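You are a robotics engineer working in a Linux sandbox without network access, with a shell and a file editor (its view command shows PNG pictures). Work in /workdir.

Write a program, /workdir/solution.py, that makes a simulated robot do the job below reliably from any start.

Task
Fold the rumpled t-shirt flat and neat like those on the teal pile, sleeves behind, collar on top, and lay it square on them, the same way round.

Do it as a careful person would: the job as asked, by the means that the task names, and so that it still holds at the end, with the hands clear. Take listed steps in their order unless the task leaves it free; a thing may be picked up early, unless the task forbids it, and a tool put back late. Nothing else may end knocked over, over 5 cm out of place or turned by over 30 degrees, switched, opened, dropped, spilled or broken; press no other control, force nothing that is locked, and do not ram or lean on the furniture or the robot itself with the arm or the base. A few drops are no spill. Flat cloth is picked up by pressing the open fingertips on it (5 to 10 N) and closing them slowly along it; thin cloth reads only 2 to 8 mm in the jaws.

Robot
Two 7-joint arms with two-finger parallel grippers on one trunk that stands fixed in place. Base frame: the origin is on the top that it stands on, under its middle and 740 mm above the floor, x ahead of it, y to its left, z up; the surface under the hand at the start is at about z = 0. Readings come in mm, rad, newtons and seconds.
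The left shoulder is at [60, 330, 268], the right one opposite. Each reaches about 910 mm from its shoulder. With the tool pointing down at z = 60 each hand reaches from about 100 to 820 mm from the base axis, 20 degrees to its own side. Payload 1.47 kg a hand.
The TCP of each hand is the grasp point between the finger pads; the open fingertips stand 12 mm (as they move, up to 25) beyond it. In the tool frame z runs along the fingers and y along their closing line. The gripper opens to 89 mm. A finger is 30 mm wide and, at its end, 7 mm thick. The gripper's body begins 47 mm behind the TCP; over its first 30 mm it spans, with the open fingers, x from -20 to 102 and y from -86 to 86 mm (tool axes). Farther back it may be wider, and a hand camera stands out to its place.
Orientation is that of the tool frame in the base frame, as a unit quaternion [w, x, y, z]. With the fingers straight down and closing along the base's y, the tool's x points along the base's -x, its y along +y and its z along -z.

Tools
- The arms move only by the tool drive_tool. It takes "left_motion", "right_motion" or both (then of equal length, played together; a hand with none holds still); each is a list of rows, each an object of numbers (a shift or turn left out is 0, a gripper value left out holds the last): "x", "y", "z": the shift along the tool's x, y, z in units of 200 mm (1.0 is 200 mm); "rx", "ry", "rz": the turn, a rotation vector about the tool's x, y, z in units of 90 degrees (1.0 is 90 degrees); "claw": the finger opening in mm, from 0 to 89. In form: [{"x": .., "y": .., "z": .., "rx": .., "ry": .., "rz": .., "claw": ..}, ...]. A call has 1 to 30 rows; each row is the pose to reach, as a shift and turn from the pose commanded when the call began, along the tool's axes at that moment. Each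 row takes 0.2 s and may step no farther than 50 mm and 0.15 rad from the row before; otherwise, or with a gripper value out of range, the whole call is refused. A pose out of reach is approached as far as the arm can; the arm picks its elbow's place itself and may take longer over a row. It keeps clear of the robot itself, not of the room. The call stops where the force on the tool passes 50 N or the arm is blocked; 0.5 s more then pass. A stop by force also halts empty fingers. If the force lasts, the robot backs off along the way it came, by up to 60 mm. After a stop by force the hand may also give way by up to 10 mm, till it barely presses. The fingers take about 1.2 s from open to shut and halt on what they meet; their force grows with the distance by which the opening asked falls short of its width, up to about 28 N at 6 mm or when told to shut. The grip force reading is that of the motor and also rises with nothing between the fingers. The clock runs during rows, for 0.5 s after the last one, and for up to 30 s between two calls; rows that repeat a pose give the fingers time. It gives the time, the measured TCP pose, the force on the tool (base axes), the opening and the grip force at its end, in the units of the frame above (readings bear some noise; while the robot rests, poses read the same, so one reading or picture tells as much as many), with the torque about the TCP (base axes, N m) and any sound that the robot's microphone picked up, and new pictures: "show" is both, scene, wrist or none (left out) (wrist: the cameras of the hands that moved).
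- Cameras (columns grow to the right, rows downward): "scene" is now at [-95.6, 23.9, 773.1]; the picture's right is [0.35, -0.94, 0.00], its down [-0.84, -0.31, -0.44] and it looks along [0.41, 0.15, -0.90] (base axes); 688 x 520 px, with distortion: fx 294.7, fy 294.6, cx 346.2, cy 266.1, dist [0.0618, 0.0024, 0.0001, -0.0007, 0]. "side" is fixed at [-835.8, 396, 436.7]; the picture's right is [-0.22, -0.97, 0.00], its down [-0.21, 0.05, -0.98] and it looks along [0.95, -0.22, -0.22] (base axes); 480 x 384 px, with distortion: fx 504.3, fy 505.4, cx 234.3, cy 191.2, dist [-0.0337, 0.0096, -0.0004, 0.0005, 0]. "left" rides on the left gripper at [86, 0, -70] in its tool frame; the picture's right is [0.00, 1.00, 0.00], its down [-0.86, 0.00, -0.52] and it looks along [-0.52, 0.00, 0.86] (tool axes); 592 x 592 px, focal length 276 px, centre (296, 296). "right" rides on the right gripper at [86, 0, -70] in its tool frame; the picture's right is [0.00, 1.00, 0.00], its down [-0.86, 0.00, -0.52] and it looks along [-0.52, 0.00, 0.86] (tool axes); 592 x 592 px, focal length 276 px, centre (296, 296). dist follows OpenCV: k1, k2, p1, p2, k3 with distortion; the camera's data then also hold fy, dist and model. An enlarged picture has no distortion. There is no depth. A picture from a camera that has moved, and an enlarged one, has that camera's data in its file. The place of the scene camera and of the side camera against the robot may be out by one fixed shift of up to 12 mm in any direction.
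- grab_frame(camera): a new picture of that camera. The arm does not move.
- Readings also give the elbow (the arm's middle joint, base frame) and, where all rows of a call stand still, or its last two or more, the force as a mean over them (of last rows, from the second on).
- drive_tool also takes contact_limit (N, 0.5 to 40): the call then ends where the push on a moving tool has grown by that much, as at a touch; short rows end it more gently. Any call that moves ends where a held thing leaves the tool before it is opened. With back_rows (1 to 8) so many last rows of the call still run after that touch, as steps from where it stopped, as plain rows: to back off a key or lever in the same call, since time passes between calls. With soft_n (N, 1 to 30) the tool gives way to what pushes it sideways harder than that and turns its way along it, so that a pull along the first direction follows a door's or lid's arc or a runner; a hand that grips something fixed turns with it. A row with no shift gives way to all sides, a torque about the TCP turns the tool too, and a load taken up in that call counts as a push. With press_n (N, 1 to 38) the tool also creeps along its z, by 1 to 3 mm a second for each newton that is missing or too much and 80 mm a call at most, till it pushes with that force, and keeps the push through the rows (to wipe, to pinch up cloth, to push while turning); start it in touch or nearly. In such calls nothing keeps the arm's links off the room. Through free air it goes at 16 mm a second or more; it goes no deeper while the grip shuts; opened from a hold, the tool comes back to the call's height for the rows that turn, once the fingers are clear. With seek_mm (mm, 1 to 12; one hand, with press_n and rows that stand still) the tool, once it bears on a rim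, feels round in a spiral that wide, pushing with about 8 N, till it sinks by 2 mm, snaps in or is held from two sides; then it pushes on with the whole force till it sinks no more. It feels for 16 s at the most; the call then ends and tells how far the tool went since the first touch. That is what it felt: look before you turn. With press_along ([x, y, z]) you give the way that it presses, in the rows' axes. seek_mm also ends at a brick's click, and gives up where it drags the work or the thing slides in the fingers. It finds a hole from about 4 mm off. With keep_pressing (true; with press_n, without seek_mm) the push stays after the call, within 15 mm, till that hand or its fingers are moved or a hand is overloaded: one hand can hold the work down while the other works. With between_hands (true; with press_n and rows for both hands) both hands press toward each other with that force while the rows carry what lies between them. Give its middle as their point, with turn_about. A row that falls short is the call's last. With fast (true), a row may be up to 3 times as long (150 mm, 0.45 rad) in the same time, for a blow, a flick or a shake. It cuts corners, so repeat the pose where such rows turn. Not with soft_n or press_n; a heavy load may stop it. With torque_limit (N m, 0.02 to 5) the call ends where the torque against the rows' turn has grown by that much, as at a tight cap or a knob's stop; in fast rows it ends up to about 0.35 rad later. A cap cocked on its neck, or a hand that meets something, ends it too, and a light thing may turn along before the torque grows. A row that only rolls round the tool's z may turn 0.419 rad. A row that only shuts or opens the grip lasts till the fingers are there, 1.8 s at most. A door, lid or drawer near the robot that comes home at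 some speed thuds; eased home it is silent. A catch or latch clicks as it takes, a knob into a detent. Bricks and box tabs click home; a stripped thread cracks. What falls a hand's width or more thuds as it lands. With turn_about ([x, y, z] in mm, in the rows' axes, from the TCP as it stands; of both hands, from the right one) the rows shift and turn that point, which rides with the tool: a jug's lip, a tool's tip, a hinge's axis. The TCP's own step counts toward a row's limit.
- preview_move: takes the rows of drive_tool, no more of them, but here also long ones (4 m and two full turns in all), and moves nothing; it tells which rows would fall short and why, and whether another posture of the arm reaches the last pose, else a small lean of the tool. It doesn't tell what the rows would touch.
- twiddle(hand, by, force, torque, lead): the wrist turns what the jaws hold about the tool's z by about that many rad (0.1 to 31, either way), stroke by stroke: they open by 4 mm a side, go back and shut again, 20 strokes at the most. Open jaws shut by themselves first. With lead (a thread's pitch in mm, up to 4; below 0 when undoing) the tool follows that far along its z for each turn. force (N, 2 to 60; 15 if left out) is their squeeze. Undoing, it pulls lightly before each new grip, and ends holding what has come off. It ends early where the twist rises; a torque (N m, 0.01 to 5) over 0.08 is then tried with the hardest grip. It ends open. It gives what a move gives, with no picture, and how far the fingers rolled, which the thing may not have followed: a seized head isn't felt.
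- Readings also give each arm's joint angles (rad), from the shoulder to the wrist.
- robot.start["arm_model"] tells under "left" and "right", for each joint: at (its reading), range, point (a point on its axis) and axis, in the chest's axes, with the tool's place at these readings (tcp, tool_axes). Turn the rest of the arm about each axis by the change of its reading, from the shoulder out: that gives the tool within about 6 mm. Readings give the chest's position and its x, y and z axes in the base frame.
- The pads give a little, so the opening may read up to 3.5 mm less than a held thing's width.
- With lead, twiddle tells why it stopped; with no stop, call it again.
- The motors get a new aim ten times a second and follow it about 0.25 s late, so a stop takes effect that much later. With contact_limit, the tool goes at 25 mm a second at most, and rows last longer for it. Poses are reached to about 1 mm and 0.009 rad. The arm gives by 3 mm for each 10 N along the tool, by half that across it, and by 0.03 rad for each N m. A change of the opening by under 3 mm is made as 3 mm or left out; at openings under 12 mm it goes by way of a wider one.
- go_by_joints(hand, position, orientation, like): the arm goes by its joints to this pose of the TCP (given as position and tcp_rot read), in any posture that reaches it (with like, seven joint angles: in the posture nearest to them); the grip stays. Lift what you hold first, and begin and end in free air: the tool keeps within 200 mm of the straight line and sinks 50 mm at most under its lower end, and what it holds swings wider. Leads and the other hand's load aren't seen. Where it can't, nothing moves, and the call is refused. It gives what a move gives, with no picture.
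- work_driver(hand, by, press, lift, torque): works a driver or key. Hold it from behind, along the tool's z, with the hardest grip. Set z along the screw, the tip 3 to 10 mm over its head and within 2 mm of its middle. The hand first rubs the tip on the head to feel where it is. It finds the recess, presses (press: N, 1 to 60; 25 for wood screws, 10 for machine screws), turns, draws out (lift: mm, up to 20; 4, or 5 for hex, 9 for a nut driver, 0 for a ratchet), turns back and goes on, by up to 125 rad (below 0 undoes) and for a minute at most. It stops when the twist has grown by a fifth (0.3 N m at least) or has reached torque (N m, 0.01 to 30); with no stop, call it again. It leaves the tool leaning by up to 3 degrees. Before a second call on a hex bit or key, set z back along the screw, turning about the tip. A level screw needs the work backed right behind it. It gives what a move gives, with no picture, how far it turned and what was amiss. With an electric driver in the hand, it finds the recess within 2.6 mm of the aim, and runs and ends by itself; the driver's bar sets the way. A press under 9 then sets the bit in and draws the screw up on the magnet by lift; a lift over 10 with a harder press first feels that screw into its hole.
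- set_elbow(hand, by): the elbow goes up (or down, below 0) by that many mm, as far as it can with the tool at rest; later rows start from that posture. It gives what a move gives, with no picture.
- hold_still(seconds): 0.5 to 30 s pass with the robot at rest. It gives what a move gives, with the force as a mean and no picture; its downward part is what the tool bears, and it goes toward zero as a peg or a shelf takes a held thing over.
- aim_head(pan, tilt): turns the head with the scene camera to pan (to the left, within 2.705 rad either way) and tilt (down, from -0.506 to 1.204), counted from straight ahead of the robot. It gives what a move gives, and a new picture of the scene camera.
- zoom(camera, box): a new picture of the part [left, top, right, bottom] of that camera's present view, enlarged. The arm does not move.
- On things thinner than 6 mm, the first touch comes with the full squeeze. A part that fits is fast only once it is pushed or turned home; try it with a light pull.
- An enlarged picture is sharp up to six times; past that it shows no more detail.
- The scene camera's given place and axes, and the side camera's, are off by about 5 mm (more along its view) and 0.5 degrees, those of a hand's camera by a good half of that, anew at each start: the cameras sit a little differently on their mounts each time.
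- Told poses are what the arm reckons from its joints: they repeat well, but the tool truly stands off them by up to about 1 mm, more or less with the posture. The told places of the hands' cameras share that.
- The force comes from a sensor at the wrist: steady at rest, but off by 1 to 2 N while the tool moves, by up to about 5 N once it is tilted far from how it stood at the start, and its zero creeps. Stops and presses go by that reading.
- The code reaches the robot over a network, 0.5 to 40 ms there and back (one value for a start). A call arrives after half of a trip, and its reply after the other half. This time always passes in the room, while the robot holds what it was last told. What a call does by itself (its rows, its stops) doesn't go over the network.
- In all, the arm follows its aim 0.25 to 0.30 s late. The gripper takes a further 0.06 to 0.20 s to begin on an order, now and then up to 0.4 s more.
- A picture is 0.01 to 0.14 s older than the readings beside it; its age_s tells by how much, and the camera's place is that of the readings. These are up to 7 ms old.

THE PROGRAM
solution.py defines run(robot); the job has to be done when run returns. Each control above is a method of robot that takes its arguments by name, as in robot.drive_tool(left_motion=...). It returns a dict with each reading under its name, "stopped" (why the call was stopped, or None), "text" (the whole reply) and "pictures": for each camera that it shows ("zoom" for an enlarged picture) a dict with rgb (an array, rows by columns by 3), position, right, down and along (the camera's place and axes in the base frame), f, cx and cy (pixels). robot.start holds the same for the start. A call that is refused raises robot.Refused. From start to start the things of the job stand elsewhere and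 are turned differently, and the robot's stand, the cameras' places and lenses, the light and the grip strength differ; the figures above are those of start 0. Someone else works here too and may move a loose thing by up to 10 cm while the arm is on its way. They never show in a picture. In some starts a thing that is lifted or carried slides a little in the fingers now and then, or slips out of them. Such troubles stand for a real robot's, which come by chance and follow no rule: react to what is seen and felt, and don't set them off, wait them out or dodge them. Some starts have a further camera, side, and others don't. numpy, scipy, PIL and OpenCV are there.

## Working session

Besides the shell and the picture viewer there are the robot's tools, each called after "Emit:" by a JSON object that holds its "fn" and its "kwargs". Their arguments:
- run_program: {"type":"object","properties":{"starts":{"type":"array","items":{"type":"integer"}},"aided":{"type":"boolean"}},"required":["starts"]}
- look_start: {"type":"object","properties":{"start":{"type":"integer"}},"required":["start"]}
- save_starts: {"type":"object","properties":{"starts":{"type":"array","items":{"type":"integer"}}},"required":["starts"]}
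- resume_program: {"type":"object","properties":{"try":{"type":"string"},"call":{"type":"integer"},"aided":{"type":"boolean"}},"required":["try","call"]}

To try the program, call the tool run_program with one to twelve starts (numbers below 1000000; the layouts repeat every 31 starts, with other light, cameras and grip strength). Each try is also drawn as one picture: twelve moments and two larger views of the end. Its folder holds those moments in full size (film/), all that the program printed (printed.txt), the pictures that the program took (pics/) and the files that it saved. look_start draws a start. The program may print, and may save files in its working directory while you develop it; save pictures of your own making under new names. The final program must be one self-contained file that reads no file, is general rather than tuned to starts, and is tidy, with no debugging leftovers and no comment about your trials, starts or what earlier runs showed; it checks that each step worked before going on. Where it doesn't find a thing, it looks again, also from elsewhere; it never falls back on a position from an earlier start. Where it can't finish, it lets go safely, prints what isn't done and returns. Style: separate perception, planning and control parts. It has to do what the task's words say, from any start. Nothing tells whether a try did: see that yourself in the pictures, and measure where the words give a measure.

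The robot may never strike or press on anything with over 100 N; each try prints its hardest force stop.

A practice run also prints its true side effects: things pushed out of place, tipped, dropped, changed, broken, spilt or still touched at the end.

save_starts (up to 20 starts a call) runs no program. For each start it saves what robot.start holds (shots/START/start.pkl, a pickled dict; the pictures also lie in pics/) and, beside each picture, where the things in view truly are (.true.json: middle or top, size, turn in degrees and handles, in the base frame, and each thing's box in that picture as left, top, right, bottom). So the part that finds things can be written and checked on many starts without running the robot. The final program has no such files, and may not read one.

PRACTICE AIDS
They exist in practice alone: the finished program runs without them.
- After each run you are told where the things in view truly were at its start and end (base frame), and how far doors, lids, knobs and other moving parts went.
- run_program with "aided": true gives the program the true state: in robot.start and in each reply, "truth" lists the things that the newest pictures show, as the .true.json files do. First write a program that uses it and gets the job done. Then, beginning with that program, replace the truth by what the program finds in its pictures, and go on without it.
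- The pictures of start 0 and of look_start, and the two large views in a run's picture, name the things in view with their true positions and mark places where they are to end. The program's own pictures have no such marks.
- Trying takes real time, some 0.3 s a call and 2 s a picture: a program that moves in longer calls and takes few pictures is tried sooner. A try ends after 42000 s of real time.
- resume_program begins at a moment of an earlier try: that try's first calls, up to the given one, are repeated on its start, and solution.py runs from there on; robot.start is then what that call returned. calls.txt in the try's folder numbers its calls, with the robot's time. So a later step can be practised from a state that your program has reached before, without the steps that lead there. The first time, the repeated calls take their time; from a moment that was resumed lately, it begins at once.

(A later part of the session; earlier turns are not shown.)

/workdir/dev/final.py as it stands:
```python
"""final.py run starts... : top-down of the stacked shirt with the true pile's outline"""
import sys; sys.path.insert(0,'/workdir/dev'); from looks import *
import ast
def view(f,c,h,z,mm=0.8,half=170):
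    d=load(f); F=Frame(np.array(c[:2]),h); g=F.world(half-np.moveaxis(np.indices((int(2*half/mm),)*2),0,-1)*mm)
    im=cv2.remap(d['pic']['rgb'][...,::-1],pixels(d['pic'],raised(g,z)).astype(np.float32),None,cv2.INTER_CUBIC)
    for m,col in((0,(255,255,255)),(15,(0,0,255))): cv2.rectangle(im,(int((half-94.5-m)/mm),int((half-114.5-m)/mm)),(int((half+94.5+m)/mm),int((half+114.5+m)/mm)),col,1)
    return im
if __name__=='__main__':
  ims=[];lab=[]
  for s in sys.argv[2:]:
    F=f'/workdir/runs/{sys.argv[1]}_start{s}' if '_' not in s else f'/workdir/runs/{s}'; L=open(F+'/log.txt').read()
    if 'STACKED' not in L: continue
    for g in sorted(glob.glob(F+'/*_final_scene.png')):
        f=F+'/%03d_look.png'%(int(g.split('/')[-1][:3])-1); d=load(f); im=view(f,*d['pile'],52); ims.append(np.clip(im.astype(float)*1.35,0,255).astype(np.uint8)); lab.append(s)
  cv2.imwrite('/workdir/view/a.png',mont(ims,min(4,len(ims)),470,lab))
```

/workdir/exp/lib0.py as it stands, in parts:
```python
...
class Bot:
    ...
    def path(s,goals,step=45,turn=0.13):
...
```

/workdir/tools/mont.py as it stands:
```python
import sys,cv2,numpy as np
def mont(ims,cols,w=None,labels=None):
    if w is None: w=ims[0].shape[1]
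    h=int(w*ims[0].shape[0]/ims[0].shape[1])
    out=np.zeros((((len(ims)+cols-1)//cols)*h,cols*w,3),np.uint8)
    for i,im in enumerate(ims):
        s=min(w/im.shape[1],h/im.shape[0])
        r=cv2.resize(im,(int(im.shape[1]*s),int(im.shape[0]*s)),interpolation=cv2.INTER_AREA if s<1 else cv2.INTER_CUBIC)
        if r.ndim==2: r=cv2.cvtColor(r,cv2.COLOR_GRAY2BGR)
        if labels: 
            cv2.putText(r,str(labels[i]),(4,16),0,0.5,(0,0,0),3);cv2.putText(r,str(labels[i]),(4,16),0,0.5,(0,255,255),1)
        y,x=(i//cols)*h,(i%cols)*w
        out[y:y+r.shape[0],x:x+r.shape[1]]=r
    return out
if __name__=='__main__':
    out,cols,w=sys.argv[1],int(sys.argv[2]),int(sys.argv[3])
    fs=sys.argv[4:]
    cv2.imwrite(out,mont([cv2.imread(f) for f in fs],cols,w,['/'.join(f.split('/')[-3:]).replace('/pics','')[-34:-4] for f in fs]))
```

```bash
cd /workdir; cat dev/log.sh; for s in 31 88 81 65 66 67 68 76 82 166 54 69; do echo "== $s"; grep -E "ERRAND|STACKED|wrong|Not done|lies folded|again|SLIDE|local corners|seen extent|PACK" runs/017_start$s/log.txt | sed -E 's/\{.left.*//; s/STACKED (\[[^]]*\]).*top_z.: ([0-9.]+).*/STACKED \1 top \2/' | cut -c1-200; done
```

```text
#!/bin/bash
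r=$1; shift
for s in "$@"; do echo "=== $s"; grep -v "held\|truth\|print_in\| None$\|changed by as much\|pinched" /workdir/runs/${r}_start$s/log.txt | sed 's/np.float64//g; s/array//g; s/F=\[[^]]*\]//g; s/\.0\b//g; s/  */ /g; s/(.left., .right.)//; s/\/[0-9]*\/#/#/; s/{.*}$//; s/shirt (picture \([0-9]*\)) at .* area/pic\1 area/' | cut -c1-150; done
== 31
[53s/179/#26] ERRAND draw out 0 ('left',) pinch [177. 272.   0.] 115 0 landing [482. 280. 550.] [ 482. -215.   25.] 90 
[93s/1197/#46] ERRAND spread 0 ('left', 'right') pinch [ 484. -119.    0.] 90 337 landing [539. 363. 320.] [254. 363.  25.] 90 
[145s/2501/#70] ERRAND draw out 0 ('left',) pinch [409. 395.   0.] 31 0 landing [ 482. -260.  550.] [482. 235.  25.] 90 
[180s/3220/#84] ERRAND draw out 0 ('left',) pinch [522. -79.   0.] -45 0 landing [482. 280. 550.] [ 482. -215.   25.] -90 
[188s/3242/#89] A step went wrong: the shirt has been moved
[192s/3254/#92] ERRAND draw out 0 ('left',) pinch [479. -82.   0.] -131 0 landing [482. 280. 550.] [ 482. -215.   25.] -90 
[220s/4040/#104] ERRAND spread 0 ('left', 'right') pinch [466. -61.   0.] 98 352 landing [539. 363. 320.] [254. 363.  25.] 90 
[276s/5090/#131] ERRAND draw out 0 ('left',) pinch [419. 401.   0.] 9 0 landing [482. 280. 550.] [ 482. -215.   25.] 90 
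[309s/5865/#146] ERRAND draw out 0 ('left',) pinch [489.  45.   0.] 130 0 landing [ 482. -260.  550.] [482. 235.  25.] 90 
[342s/6546/#161] ERRAND spread 0 ('left', 'right') pinch [468.  50.   0.] 91 412 landing [539. 363. 320.] [254. 363.  25.] 90 
[389s/7410/#182] ERRAND lay -1 ('left', 'right') pinch [514. 358.   0.] 90 265 landing [575. 285. 432.] [178. 285.  25.] 90 
[446s/8360/#204] ERRAND lay 1 ('left', 'right') pinch [493. 286.   0.] 87 250 landing [579. 285. 417.] [197. 285.  25.] 90 
[492s/8971/#225] ERRAND halve 1 ('left', 'right') pinch [322. 285.   0.] 89 245 landing [199. 285. 265.] [411. 285.  12.] 90 
[538s/9565/#247]       PACK ([321.0, 282.0], 180) length 222 print 86 ('neck', [104.0, -19.0], 'own', [[79.0, 161.0], [89.0, -154.0], [-40.0, -219.0], [3.0, 193.0]])
[549s/9597/#253] ERRAND halve 1 ('left', 'right') pinch [425. 283.   0.] 90 245 landing [199. 285. 265.] [411. 285.  12.] 90 
[589s/10077/#270] Not done: the shirt does not lie folded on the pile.
== 88
[47s/145/#24] ERRAND draw out 0 ('left',) pinch [286.  74.   0.] -43 0 landing [482. 280. 550.] [ 482. -215.   25.] -90 
[80s/1247/#36] ERRAND draw out 0 ('left',) pinch [582. 193.   0.] 16 0 landing [ 482. -260.  550.] [482. 235.  25.] 45 
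[122s/1950/#56] ERRAND spread 0 ('left', 'right') pinch [513.  19.   0.] 100 448 landing [539. 324. 320.] [254. 324.  25.] 90 
[171s/2855/#81] ERRAND lay -1 ('left', 'right') pinch [504. 331.   0.] 94 266 landing [575. 226. 432.] [178. 226.  25.] 90 
[216s/3747/#103] ERRAND lay 1 ('left', 'right') pinch [481. 234.   0.] 85 251 landing [579. 245. 417.] [197. 245.  25.] 90 
[260s/4923/#123] ERRAND halve 1 ('left', 'right') pinch [315. 236.   0.] 83 245 landing [218. 245. 265.] [430. 245.  12.] 90 
[300s/5647/#145]       PACK ([335.0, 239.0], 178) length 229 print 87 ('neck', [106.0, -4.0], 'own', [[69.0, 135.0], [54.0, -143.0], [4.0, -190.0], [-48.0, 194.0]])
[310s/5677/#151] ERRAND stack 0 ('left', 'right') pinch [357. 148.   0.] 178 140 landing [216. -22. 422.] [217. -32.  56.] 6 
[410s/8527/#237] STACKED [] top 80.0
[410s/8527/#237]    seen extent [-116.  -95.] [118. 100.] prints [array([-22.,  -4.])]
[410s/8527/#237]    local corners [[100.0, -94.0], [85.0, 88.0], [-120.0, 82.0], [-106.0, -91.0]] neck [105.   1.] own [[79.0, 44.0], [39.0, 20.0], [18.0, 35.0], [-5.0, -35.0]]
[410s/8531/#240] The shirt lies folded on the pile.
== 81
[36s/120/#14] ERRAND draw out 0 ('left',) pinch [211. 126.   0.] 100 0 landing [311. 437. 550.] [311. -58.  25.] 90 
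[88s/1380/#45] ERRAND draw out 0 ('left',) pinch [345. 178.   0.] 50 0 landing [ 311. -103.  550.] [311. 392.  25.] 90 
[118s/2139/#59] ERRAND spread 0 ('left', 'right') pinch [319. 203.   0.] 90 381 landing [539. 167. 320.] [254. 167.  25.] 90 
[157s/2957/#79] ERRAND lay -1 ('left', 'right') pinch [324. 335.   0.] 156 189 landing [542. 152. 432.] [159.  49.  25.] 105 
[209s/4020/#105] ERRAND lay -1 ('left', 'right') pinch [153.  44.   0.] 104 193 landing [542. 152. 432.] [159.  49.  25.] 105 
[260s/5223/#131] ERRAND lay -1 ('left', 'right') pinch [136.  45.   0.] 109 206 landing [542. 152. 432.] [159.  49.  25.] 105 
[319s/6472/#164] ERRAND lay 1 ('left', 'right') pinch [467.  77.   0.] 100 247 landing [579.  88. 417.] [197.  88.  25.] 90 
[365s/7515/#187] ERRAND halve 1 ('left', 'right') pinch [336.  96.   0.] 86 245 landing [274. -28. 265.] [380. 155.  12.] 150 
[446s/8619/#223]       PACK ([338.0, 80.0], 240) length 221 print 81 ('neck', [106.0, -20.0], 'own', [[66.0, 158.0], [81.0, -86.0], [-30.0, -168.0], [57.0, 164.0]])
[455s/8646/#229] ERRAND stack 0 ('left', 'right') pinch [429.  59.   0.] 60 140 landing [ 243. -175.  422.] [ 244. -185.   56.] 187 
[571s/10507/#311] STACKED [] top 74.0
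[571s/10507/#311]    seen extent [-125. -110.] [106.  87.] prints [array([-30.,  -8.])]
[571s/10507/#311]    local corners [[93.0, -95.0], [87.0, 83.0], [-97.0, 89.0], [-118.0, -101.0]] neck [106. -28.] own [[71.0, 12.0], [55.0, -21.0], [-43.0, 24.0], [38.0, -45.0]]
[571s/10511/#314] The shirt lies folded on the pile.
== 65
[42s/145/#22] ERRAND draw out 0 ('right',) pinch [ 158. -193.    0.] -90 0 landing [330.   5. 550.] [ 330. -490.   25.] -90 {'right': 1}
[77s/1216/#40] ERRAND spread 0 ('left', 'right') pinch [ 329. -309.    0.] 94 380 landing [ 482. -285.  320.] [ 197. -285.   25.] 90 
[122s/2330/#60] ERRAND lay -1 ('left', 'right') pinch [ 278. -143.    0.] 146 238 landing [ 475. -186.  432.] [ 178. -186.   25.] 90 
[167s/3202/#81] ERRAND halve -1 ('left', 'right') pinch [ 349. -181.    0.] 85 245 landing [ 348. -244.  265.] [242. -61.  12.] 30 
[271s/5357/#106]       PACK ([322.0, -269.0], -1) length 227 print 86 ('neck', [92.0, 1.0], 'own', [[94.0, 122.0], [69.0, -147.0], [5.0, -199.0], [-19.0, 171.0]])
[278s/5379/#109] ERRAND stack 0 ('left', 'right') pinch [ 297. -178.    0.] 179 140 landing [306.  68. 422.] [304.  78.  56.] 8 
[399s/8724/#208] STACKED [] top 79.0
[399s/8724/#208]    seen extent [-116.  -95.] [115.  95.] prints [array([-22.,  -8.])]
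[399s/8724/#208]    local corners [[99.0, -96.0], [102.0, 85.0], [-110.0, 81.0], [-107.0, -58.0]] neck [98. -3.] own [[105.0, 46.0], [86.0, 3.0], [21.0, 36.0], [-1.0, -37.0]]
[399s/8728/#211] The shirt lies folded on the pile.
== 66
[40s/133/#16] ERRAND draw out 0 ('right',) pinch [ 276. -125.    0.] -54 0 landing [311. 142. 550.] [ 311. -353.   25.] -90 {'right': 1}
[73s/991/#29] ERRAND spread 0 ('left', 'right') pinch [ 293. -153.    0.] 93 438 landing [ 482. -128.  320.] [ 197. -128.   25.] 90 
[118s/1939/#47] ERRAND lay -1 ('left', 'right') pinch [289.  47.   0.] 148 263 landing [475. -29. 432.] [178. -29.  25.] 90 
[168s/3154/#79] ERRAND halve -1 ('left', 'right') pinch [336. -42.   0.] 87 245 landing [ 348. -185.  265.] [242.  -2.  12.] 30 
[269s/5373/#114]       PACK ([302.0, -80.0], -78) length 235 print 96 ('neck', [103.0, 5.0], 'own', [[60.0, 145.0], [35.0, -122.0], [65.0, -149.0], [0.0, 166.0]])
[279s/5403/#120] ERRAND stack 0 ('left', 'right') pinch [384. -36.   0.] 102 140 landing [297. 214. 422.] [298. 224.  56.] -5 
[369s/7832/#193] STACKED [] top 90.0
[369s/7832/#193]    seen extent [-117.  -98.] [126.  92.] prints [array([-8., -3.])]
[369s/7832/#193]    local corners [[91.0, 92.0], [-107.0, 70.0], [-64.0, -88.0], [112.0, -90.0]] neck [106.   7.] own [[77.0, 16.0], [69.0, -11.0], [37.0, 18.0], [5.0, -44.0]]
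[369s/7836/#196] The shirt lies folded on the pile.
== 67
[46s/152/#20] ERRAND draw out 0 ('right',) pinch [ 285. -266.    0.] -79 0 landing [311. -34. 550.] [ 311. -529.   25.] -90 {'right': 1}
[78s/912/#34] ERRAND spread 0 ('left', 'right') pinch [ 306. -328.    0.] 93 392 landing [ 482. -265.  320.] [ 197. -265.   25.] 90 
[127s/1999/#56] ERRAND lay -1 ('left', 'right') pinch [ 262. -131.    0.] 147 264 landing [ 475. -206.  432.] [ 178. -206.   25.] 90 
[174s/2878/#79] ERRAND halve -1 ('left', 'right') pinch [ 342. -228.    0.] 88 245 landing [ 329. -244.  265.] [223. -61.  12.] 30 
[222s/3322/#89] A step went wrong: there is no way to lay the shirt down
[237s/3617/#96] ERRAND draw out 0 ('right',) pinch [ 439. -233.    0.] -41 0 landing [ 311. -574.  550.] [311. -79.  25.] -90 {'right': 1}
[279s/4725/#114] ERRAND spread 0 ('left', 'right') pinch [ 294. -188.    0.] 75 363 landing [ 482. -265.  320.] [ 197. -265.   25.] 90 
[329s/5780/#135] ERRAND lay -1 ('left', 'right') pinch [ 368. -176.    0.] 102 263 landing [ 475. -206.  432.] [ 178. -206.   25.] 90 
[377s/6668/#157] A step went wrong: an arm fell short
[385s/6693/#162] ERRAND halve -1 ('left', 'right') pinch [ 346. -226.    0.] 88 245 landing [ 329. -244.  265.] [223. -61.  12.] 30 
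[410s/7114/#172] A step went wrong: there is no way to lay the shirt down
[427s/7423/#180] ERRAND draw out 0 ('right',) pinch [ 384. -258.    0.] -61 0 landing [ 311. -574.  550.] [311. -79.  25.] -90 {'right': 1}
[471s/8432/#203] ERRAND draw out 0 ('right',) pinch [ 258. -279.    0.] -111 0 landing [311. -34. 550.] [ 311. -529.   25.] -90 {'right': 0}
[509s/8888/#219] ERRAND spread 0 ('left', 'right') pinch [ 331. -290.    0.] 85 443 landing [ 482. -265.  320.] [ 197. -265.   25.] 90 
[557s/9503/#241] ERRAND lay -1 ('left', 'right') pinch [ 446. -270.    0.] 90 283 landing [ 475. -206.  432.] [ 178. -206.   25.] 90 
[583s/9732/#250] A step went wrong: a hand has no cloth
[588s/9815/#253] Not done: the shirt does not lie folded on the pile.
== 68
[40s/124/#19] ERRAND draw out 0 ('right',) pinch [ 346. -312.    0.] -61 0 landing [311. -34. 550.] [ 311. -529.   25.] -90 {'right': 0}
[80s/1306/#33] ERRAND spread 0 ('left', 'right') pinch [ 302. -333.    0.] 93 402 landing [ 482. -343.  320.] [ 197. -343.   25.] 90 
[130s/2319/#55] ERRAND lay -1 ('left', 'right') pinch [ 289. -186.    0.] 145 253 landing [ 475. -265.  432.] [ 178. -265.   25.] 90 
[178s/3140/#76] ERRAND halve -1 ('left', 'right') pinch [ 350. -281.    0.] 86 245 landing [ 348. -244.  265.] [242. -61.  12.] 30 
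[256s/4266/#102]       PACK ([321.0, -263.0], -1) length 228 print 93 ('neck', [97.0, -1.0], 'own', [[76.0, 145.0], [44.0, -141.0], [54.0, -161.0], [-14.0, 174.0]])
[266s/4298/#108] ERRAND stack 0 ('left', 'right') pinch [ 297. -172.    0.] 179 140 landing [256.  30. 422.] [252.  40.  56.] 21 
[387s/8104/#211] STACKED [] top 83.0
[387s/8104/#211]    seen extent [-117.  -97.] [107.  92.] prints [array([-19.,   1.])]
[387s/8104/#211]    local corners [[89.0, -95.0], [100.0, 82.0], [-108.0, 79.0], [-115.0, -86.0]] neck [98. -5.] own [[94.0, 37.0], [41.0, -11.0], [-1.0, 19.0], [8.0, -46.0]]
[387s/8107/#214] The shirt lies folded on the pile.
== 76
[42s/132/#18] ERRAND draw out 0 ('right',) pinch [ 360. -326.    0.] -41 0 landing [ 311. -132.  550.] [ 311. -627.   25.] -90 {'right': 0}
[71s/932/#30] ERRAND spread 0 ('left', 'right') pinch [ 314. -432.    0.] 89 401 landing [ 482. -363.  320.] [ 197. -363.   25.] 90 
[122s/1864/#51] ERRAND lay -1 ('left', 'right') pinch [ 279. -211.    0.] 152 254 landing [ 475. -304.  432.] [ 178. -304.   25.] 90 
[172s/2918/#73] ERRAND draw out 0 ('right',) pinch [ 452. -506.    0.] -56 0 landing [ 311. -672.  550.] [ 311. -177.   25.] -90 {'right': 0}
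[215s/3545/#87] ERRAND spread 0 ('left', 'right') pinch [ 341. -341.    0.] 105 425 landing [ 482. -363.  320.] [ 197. -363.   25.] 90 
[271s/4448/#111] ERRAND lay -1 ('left', 'right') pinch [ 446. -369.    0.] 90 281 landing [ 475. -304.  432.] [ 178. -304.   25.] 90 
[320s/5706/#133] ERRAND lay 1 ('left', 'right') pinch [ 370. -342.    0.] 79 250 landing [ 480. -304.  417.] [ 178. -304.   25.] 90 
[367s/6701/#155] ERRAND halve 1 ('left', 'right') pinch [ 299. -325.    0.] 87 245 landing [ 218. -324.  265.] [ 430. -324.   12.] 90 
[412s/7571/#178]       PACK ([336.0, -332.0], 180) length 229 print 95 ('neck', [100.0, -22.0], 'own', [[57.0, 158.0], [82.0, -149.0], [-13.0, -182.0], [14.0, 185.0]])
[422s/7606/#184] ERRAND stack 0 ('left', 'right') pinch [ 363. -242.    0.] 180 140 landing [277. 124. 422.] [273. 115.  56.] 160 
[521s/9789/#257] STACKED [] top 86.0
[521s/9789/#257]    seen extent [-126. -107.] [114.  99.] prints [array([-23.,  -3.])]
[521s/9789/#257]    local corners [[90.0, 88.0], [-122.0, 92.0], [-83.0, -96.0], [119.0, -56.0]] neck [105. -10.] own [[48.0, 8.0], [86.0, -16.0], [-23.0, 29.0], [-6.0, -43.0]]
[521s/9793/#260] The shirt lies folded on the pile.
== 82
[43s/137/#20] SLIDE [ 95. 511.] [280. 390.]
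[99s/362/#40] ERRAND draw out 0 ('right',) pinch [158.  18.   0.] -63 0 landing [311. 241. 550.] [ 311. -254.   25.] -90 {'right': 0}
[129s/1173/#53] ERRAND spread 0 ('left', 'right') pinch [295. -58.   0.] 95 415 landing [443. -29. 320.] [178. -29.  25.] 90 
[178s/2139/#76] ERRAND lay -1 ('left', 'right') pinch [258. 136.   0.] 146 241 landing [435.  10. 432.] [178.  10.  25.] 90 
[235s/3345/#115] ERRAND lay 1 ('left', 'right') pinch [394.  -6.   0.] 90 250 landing [440.  10. 417.] [178.  10.  25.] 90 
[277s/4438/#136] ERRAND draw out 0 ('right',) pinch [342. 143.   0.] 55 0 landing [ 311. -299.  550.] [311. 196.  25.] 90 {'right': 0}
[324s/5392/#164] ERRAND spread 0 ('left', 'right') pinch [251. -12.   0.] 73 452 landing [443. -29. 320.] [178. -29.  25.] 90 
[373s/6476/#188] ERRAND lay -1 ('left', 'right') pinch [257. 141.   0.] 149 195 landing [435.  10. 432.] [178.  10.  25.] 90 
[429s/7623/#223] ERRAND lay -1 ('left', 'right') pinch [ 283. -123.    0.] 0 213 landing [435.  10. 432.] [178.  10.  25.] 90 
[486s/8746/#257] ERRAND lay 1 ('left', 'right') pinch [363.  43.   0.] 76 262 landing [440.  10. 417.] [178.  10.  25.] 90 
[543s/9543/#299] ERRAND draw out 0 ('right',) pinch [ 138. -176.    0.] -118 0 landing [ 311. -299.  550.] [311. 196.  25.] -90 {'right': 1}
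[589s/10117/#324] ERRAND spread 0 ('left', 'right') pinch [295.  62.   0.] 87 386 landing [443. -29. 320.] [178. -29.  25.] 90 
[630s/10646/#344] ERRAND lay 1 ('left', 'right') pinch [266.  96.   0.] 144 247 landing [440.  10. 417.] [178.  10.  25.] 90 
[675s/11172/#373] Not done: the shirt does not lie folded on the pile.
[690s/11213/#382] SLIDE [295. 398.] [ 95. 531.]
[726s/11315/#393] SLIDE [114. 516.] [ 95. 531.]
== 166
[40s/135/#17] SLIDE [195. 502.] [280. 390.]
[91s/335/#35] ERRAND draw out 0 ('right',) pinch [331.   6.   0.] -72 0 landing [311. 241. 550.] [ 311. -254.   25.] -90 {'right': 0}
[120s/1101/#48] ERRAND spread 0 ('left', 'right') pinch [312. -61.   0.] 92 392 landing [520. -29. 320.] [235. -29.  25.] 90 
[157s/1971/#68] ERRAND lay -1 ('left', 'right') pinch [309. 127.   0.] 149 228 landing [535.  10. 432.] [178.  10.  25.] 90 
[215s/3291/#102] ERRAND halve -1 ('left', 'right') pinch [344.  12.   0.] 89 245 landing [386. -87. 265.] [280.  96.  12.] 30 
[291s/4560/#138]       PACK ([315.0, 17.0], -60) length 224 print 95 ('neck', [102.0, 1.0], 'own', [[56.0, 148.0], [70.0, -127.0], [-5.0, -163.0], [31.0, 114.0]])
[296s/4578/#141] ERRAND stack 0 ('left', 'right') pinch [380.  84.   0.] 120 140 landing [316. 304. 422.] [316. 314.  56.] 1 
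[389s/7505/#213] STACKED [] top 91.0
[389s/7505/#213]    seen extent [-106.  -90.] [120. 102.] prints [array([-4., 14.])]
[389s/7505/#213]    local corners [[106.0, -89.0], [98.0, 97.0], [-97.0, 86.0], [-84.0, -89.0]] neck [112.  10.] own [[85.0, -3.0], [90.0, -28.0], [11.0, 32.0], [36.0, 94.0]]
[389s/7510/#216] The shirt lies folded on the pile.
[391s/7517/#218] SLIDE [286. 380.] [195. 522.]
== 54
[41s/141/#18] ERRAND draw out 0 ('right',) pinch [ 282. -431.    0.] -76 0 landing [422. -90. 550.] [ 253. -555.   25.] -110 {'right': 0}
[73s/1006/#31] ERRAND spread 0 ('left', 'right') pinch [ 311. -364.    0.] 73 407 landing [ 482. -363.  320.] [ 197. -363.   25.] 90 
[124s/1963/#53] ERRAND lay -1 ('left', 'right') pinch [ 278. -207.    0.] 143 236 landing [ 535. -285.  432.] [ 178. -285.   25.] 90 
[168s/2830/#76] ERRAND halve -1 ('left', 'right') pinch [ 339. -311.    0.] 80 245 landing [ 378. -314.  265.] [ 323. -109.   12.] 15 
[248s/4007/#109]       PACK ([349.0, -193.0], -77) length 229 print 90 ('neck', [103.0, 10.0], 'own', [[88.0, 147.0], [60.0, -132.0], [10.0, -193.0], [-15.0, 171.0]])
[250s/4018/#111] ERRAND stack 0 ('left', 'right') pinch [ 256. -188.    0.] 103 140 landing [254. 118. 422.] [253. 108.  56.] -4 
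[360s/7991/#194] STACKED [] top 77.0
[360s/7991/#194]    seen extent [-125. -105.] [115.  91.] prints [array([-21., -13.])]
[360s/7991/#194]    local corners [[101.0, -93.0], [98.0, 83.0], [-120.0, 86.0], [-99.0, -94.0]] neck [100.  13.] own [[77.0, 23.0], [73.0, -35.0], [35.0, 42.0], [-30.0, -29.0]]
[360s/7995/#197] The shirt lies folded on the pile.
== 69
[44s/134/#18] ERRAND draw out 0 ('left',) pinch [199. 246.   0.] 107 0 landing [314. 322. 550.] [ 483. -143.   25.] 110 
[87s/1237/#37] ERRAND draw out 0 ('left',) pinch [422. 102.   0.] 91 0 landing [ 498. -205.  550.] [329. 260.  25.] 110 
[120s/2075/#52] ERRAND spread 0 ('left', 'right') pinch [384.  80.   0.] 105 372 landing [539. 206. 320.] [254. 206.  25.] 90 
[160s/2943/#72] ERRAND draw out 0 ('left',) pinch [407. 157.   0.] 15 0 landing [314. 322. 550.] [ 483. -143.   25.] -70 
[198s/3616/#90] ERRAND spread 0 ('left', 'right') pinch [421.  85.   0.] 106 465 landing [539. 206. 320.] [254. 206.  25.] 90 
[235s/4365/#109] ERRAND lay 1 ('left', 'right') pinch [390.  92.   0.] 51 249 landing [547. 168. 417.] [178.  69.  25.] 105 
[281s/5349/#129] ERRAND lay -1 ('left', 'right') pinch [500. 180.   0.] 108 272 landing [542. 171. 432.] [159.  69.  25.] 105 
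[322s/6118/#149] ERRAND halve -1 ('left', 'right') pinch [321. 117.   0.] 106 245 landing [442. 147. 265.] [230. 147.  12.] 90 
[366s/6892/#176]       PACK ([321.0, 147.0], -4) length 219 print 87 ('neck', [88.0, 21.0], 'own', [[60.0, 145.0], [62.0, -142.0], [10.0, -167.0], [-25.0, 208.0]])
[373s/6915/#179] ERRAND stack 0 ('left', 'right') pinch [301. 239.   0.] -4 140 landing [ 217. -166.  422.] [ 221. -176.   56.] 19 
[464s/9009/#246] STACKED [] top 85.0
[464s/9009/#246]    seen extent [-107.  -98.] [108.  96.] prints [array([-17.,  -5.])]
[464s/9009/#246]    local corners [[101.0, -76.0], [88.0, 75.0], [-110.0, 73.0], [-98.0, -82.0]] neck [92.  2.] own [[90.0, 17.0], [74.0, -2.0], [18.0, 42.0], [18.0, -28.0]]
[464s/9013/#249] The shirt lies folded on the pile.
```

```bash
cd /workdir; python dev/final.py 017 88 81 65 66 68 76 166 54 69
```

```text
(no output)
```

View /workdir/view/a.png

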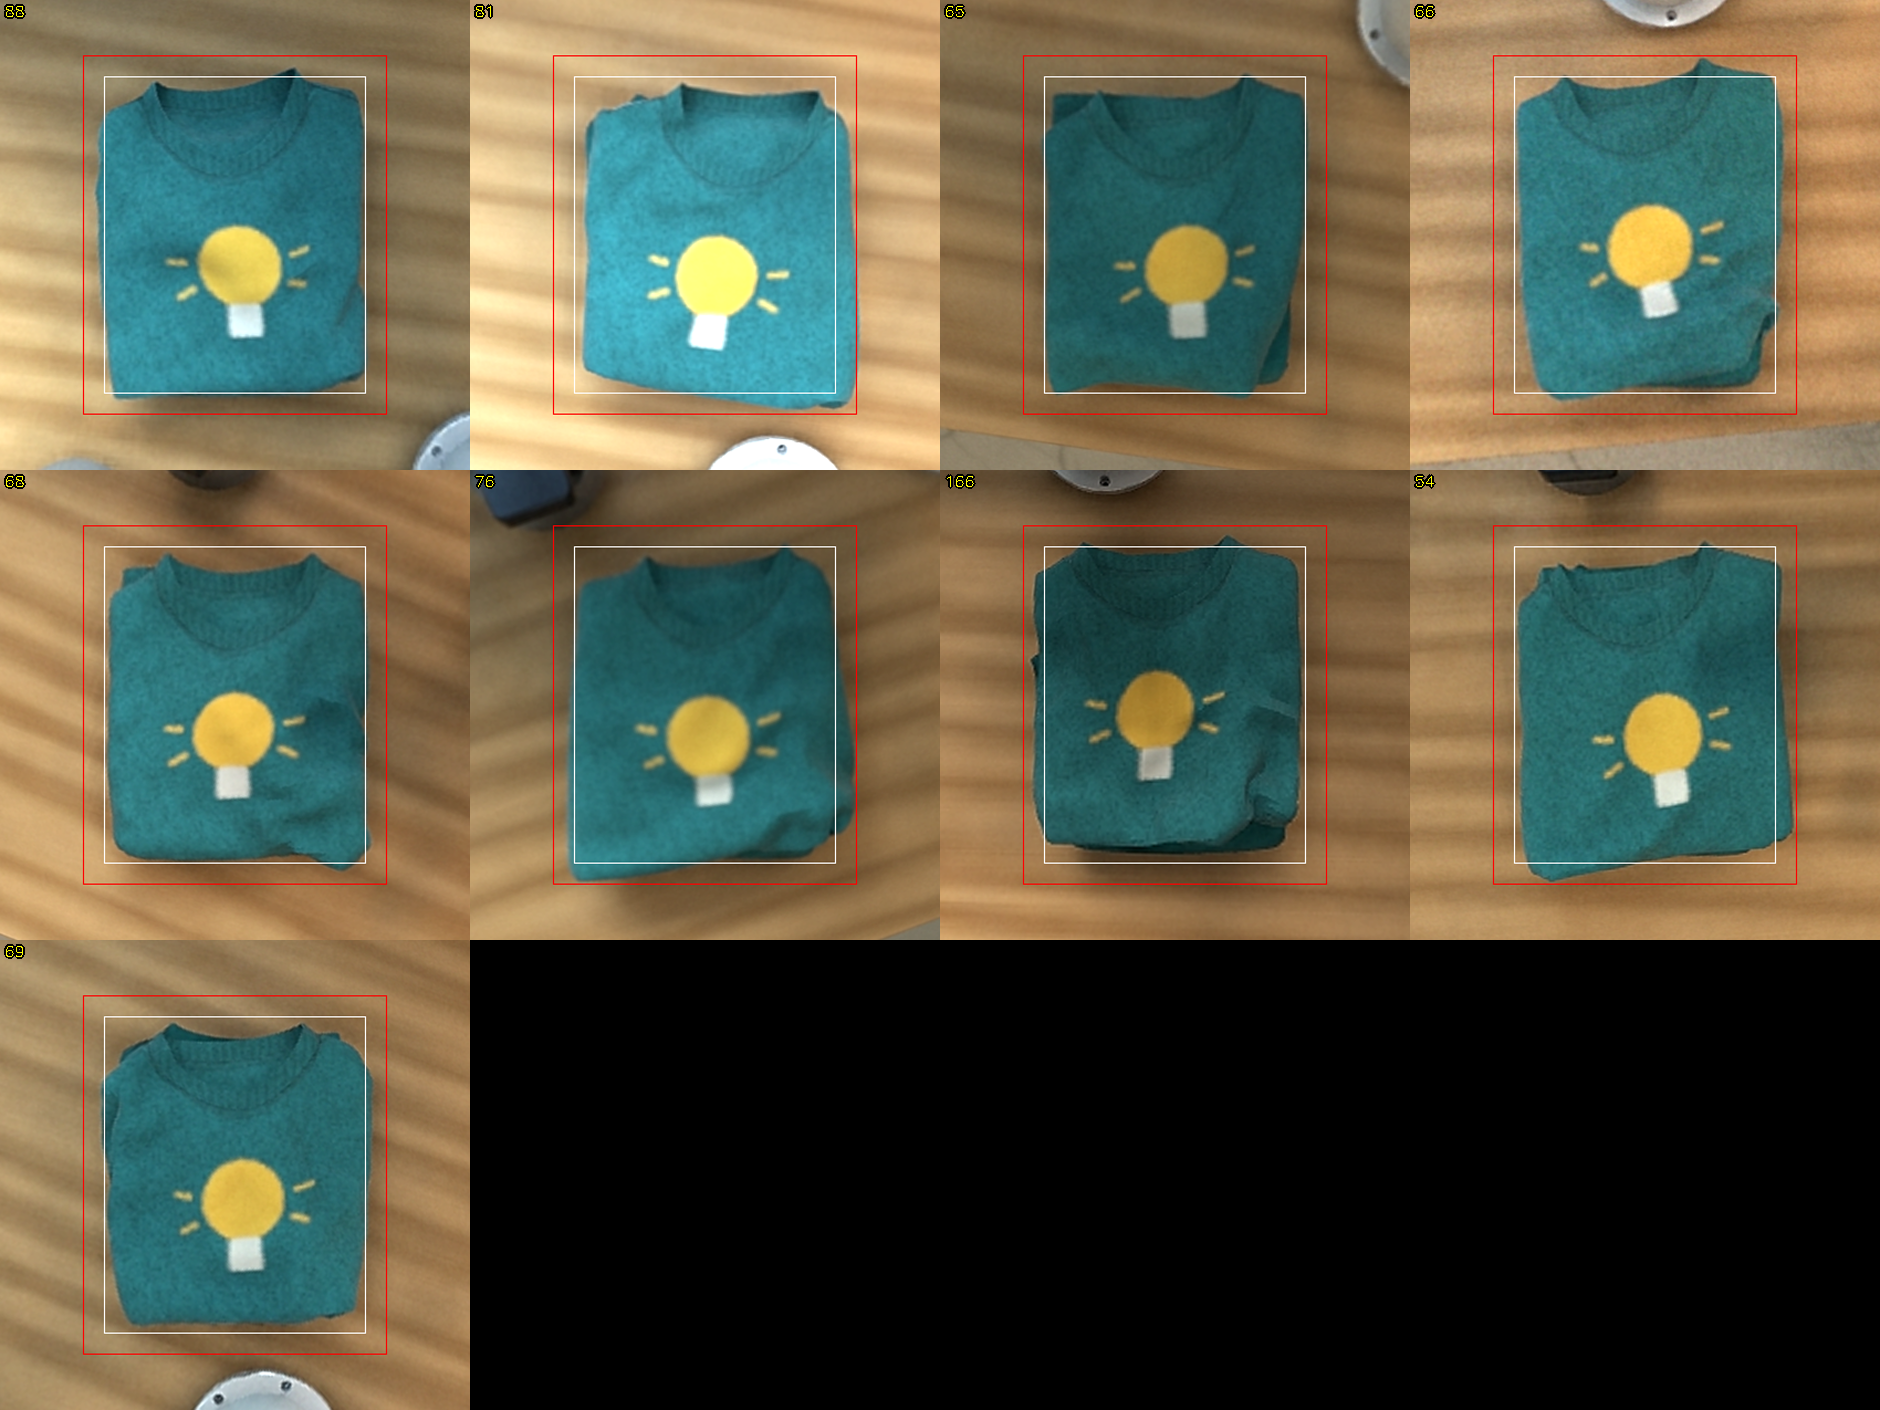

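```bash
cd /workdir; python - <<'E'
import sys; sys.path[:0]=['/workdir/tools']
from mont import mont; import cv2,glob
ims=[];lab=[]
for s in (88,81,65,66,68,76,166,54,69):
    f=sorted(glob.glob(f'runs/017_start{s}/*final_scene.png'))[-1]; im=cv2.imread(f); h,w=im.shape[:2]
    ims.append(im[h//5:4*h//5,w//5:4*w//5]); lab.append(str(s))
cv2.imwrite('view/a.png',mont(ims,3,560,lab))
E
ls runs/017_start66 runs/017_start66/film; dev/log.sh 017 67 | tail -60
```

```text
runs/017_start66:
001_look.pkl
001_look.png
002_look.pkl
002_look.png
003_look.pkl
003_look.png
004_look.pkl
004_look.png
005_look.pkl
005_look.png
006_look.pkl
006_look.png
007_look.pkl
007_look.png
008_hang.pkl
008_hang.png
009_look.pkl
009_look.png
010_halve_scene.pkl
010_halve_scene.png
011_halve_scene.pkl
011_halve_scene.png
012_look.pkl
012_look.png
013_look.pkl
013_look.png
014_pinched_left.pkl
014_pinched_left.png
015_pinched_right.pkl
015_pinched_right.png
016_stack_scene.pkl
016_stack_scene.png
017_held.pkl
017_held.png
018_stack_scene.pkl
018_stack_scene.png
019_held.pkl
019_held.png
020_stack_scene.pkl
020_stack_scene.png
021_held.pkl
021_held.png
022_stack_scene.pkl
022_stack_scene.png
023_held.pkl
023_held.png
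024_stack_scene.pkl
024_stack_scene.png
025_held.pkl
025_held.png
026_stack_scene.pkl
026_stack_scene.png
027_held.pkl
027_held.png
028_look.pkl
028_look.png
029_final_scene.pkl
029_final_scene.png
030_final_left.pkl
030_final_left.png
031_final_right.pkl
031_final_right.png
calls.txt
film
film.png
log.txt
pics
printed.txt
solution.py
states.txt

runs/017_start66/film:
00_0s.png
01_18s.png
02_45s.png
03_62s.png
04_85s.png
05_106s.png
06_137s.png
07_160s.png
08_224s.png
09_273s.png
10_318s.png
11_369s.png
=== 67
[19s#9] pile (([205. , 138.2]), (168), [('left', 1), ('right', 1)]) [([205, 143, 31], 167), ([209, 153, 10], 165)]
[46s#20] pic6 area 354 seen 1.00 len 270
[46s#20] ERRAND draw out 0 ('right',) pinch [ 285. -266. 0.] -79 0 landing [311. -34. 550.] [ 311. -529. 25.] -90 
[78s#34] pic7 area 480 seen 1.00 len 426
[78s#34] ERRAND spread 0  pinch [ 306. -328. 0.] 93 392 landing [ 482. -265. 320.] [ 197. -265. 25.] 90 
[107s#44] fitted [ 482. -265. 320.] [ 197. -265. 25.] 90 483
[127s#56] pic8 area 838 seen 1.00 len 490
[127s#56] hem [[372, -203], [151, -59]]
[127s#56] ERRAND lay -1  pinch [ 262. -131. 0.] 147 264 landing [ 475. -206. 432.] [ 178. -206. 25.] 90 
[154s#68] hanging (np.int64(414), np.True_)
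[154s#68] fitted [ 540. -206. 434.] [ 178. -206. 25.] 90 293
[174s#79] pic11 area 1025 seen 0.70 len 469
[174s#79] body ([271, -224], -2)
[174s#79] fold_line ([342, -228], -2)
[174s#79] ERRAND halve -1  pinch [ 342. -228. 0.] 88 245 landing [ 329. -244. 265.] [223. -61. 12.] 30 
[222s#89] A step went wrong: there is no way to lay the shirt down
[237s#96] pic13 area 413 seen 0.83 len 374
[237s#96] ERRAND draw out 0 ('right',) pinch [ 439. -233. 0.] -41 0 landing [ 311. -574. 550.] [311. -79. 25.] -90 
[279s#114] pic14 area 386 seen 1.00 len 398
[279s#114] ERRAND spread 0  pinch [ 294. -188. 0.] 75 363 landing [ 482. -265. 320.] [ 197. -265. 25.] 90 
[311s#125] fitted [ 482. -265. 320.] [ 197. -265. 25.] 90 430
[329s#135] pic15 area 825 seen 0.99 len 502
[329s#135] hem [[395, -305], [340, -47]]
[329s#135] ERRAND lay -1  pinch [ 368. -176. 0.] 102 263 landing [ 475. -206. 432.] [ 178. -206. 25.] 90 
[358s#146] hanging (np.int64(410), np.True_)
[358s#146] fitted [ 540. -206. 430.] [ 178. -206. 25.] 90 295
[377s#157] ! left hand out of reach, approached as far as the arm can: row 7 (row 7: the arm would meet the other arm; short by 9 mm and 0.052 rad)
[377s#157] A step went wrong: an arm fell short
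[385s#162] pic19 area 1095 seen 0.67 len 490
[385s#162] body ([266, -218], -2)
[385s#162] fold_line ([346, -226], -2)
[385s#162] ERRAND halve -1  pinch [ 346. -226. 0.] 88 245 landing [ 329. -244. 265.] [223. -61. 12.] 30 
[410s#172] A step went wrong: there is no way to lay the shirt down
[427s#180] pic21 area 412 seen 0.83 len 370
[427s#180] ERRAND draw out 0 ('right',) pinch [ 384. -258. 0.] -61 0 landing [ 311. -574. 550.] [311. -79. 25.] -90 
[471s#203] pic23 area 389 seen 1.00 len 301
[471s#203] ERRAND draw out 0 ('right',) pinch [ 258. -279. 0.] -111 0 landing [311. -34. 550.] [ 311. -529. 25.] -90 
[509s#219] pic24 area 633 seen 1.00 len 478
[509s#219] ERRAND spread 0  pinch [ 331. -290. 0.] 85 443 landing [ 482. -265. 320.] [ 197. -265. 25.] 90 
[537s#229] fitted [ 482. -265. 320.] [ 197. -265. 25.] 90 511
[557s#241] pic25 area 1048 seen 0.79 len 514
[557s#241] hem [[446, -412], [445, -129]]
[557s#241] ERRAND lay -1  pinch [ 446. -270. 0.] 90 283 landing [ 475. -206. 432.] [ 178. -206. 25.] 90 
[583s#250] A step went wrong: a hand has no cloth
[588s#253] Not done: the shirt does not lie folded on the pile.
```

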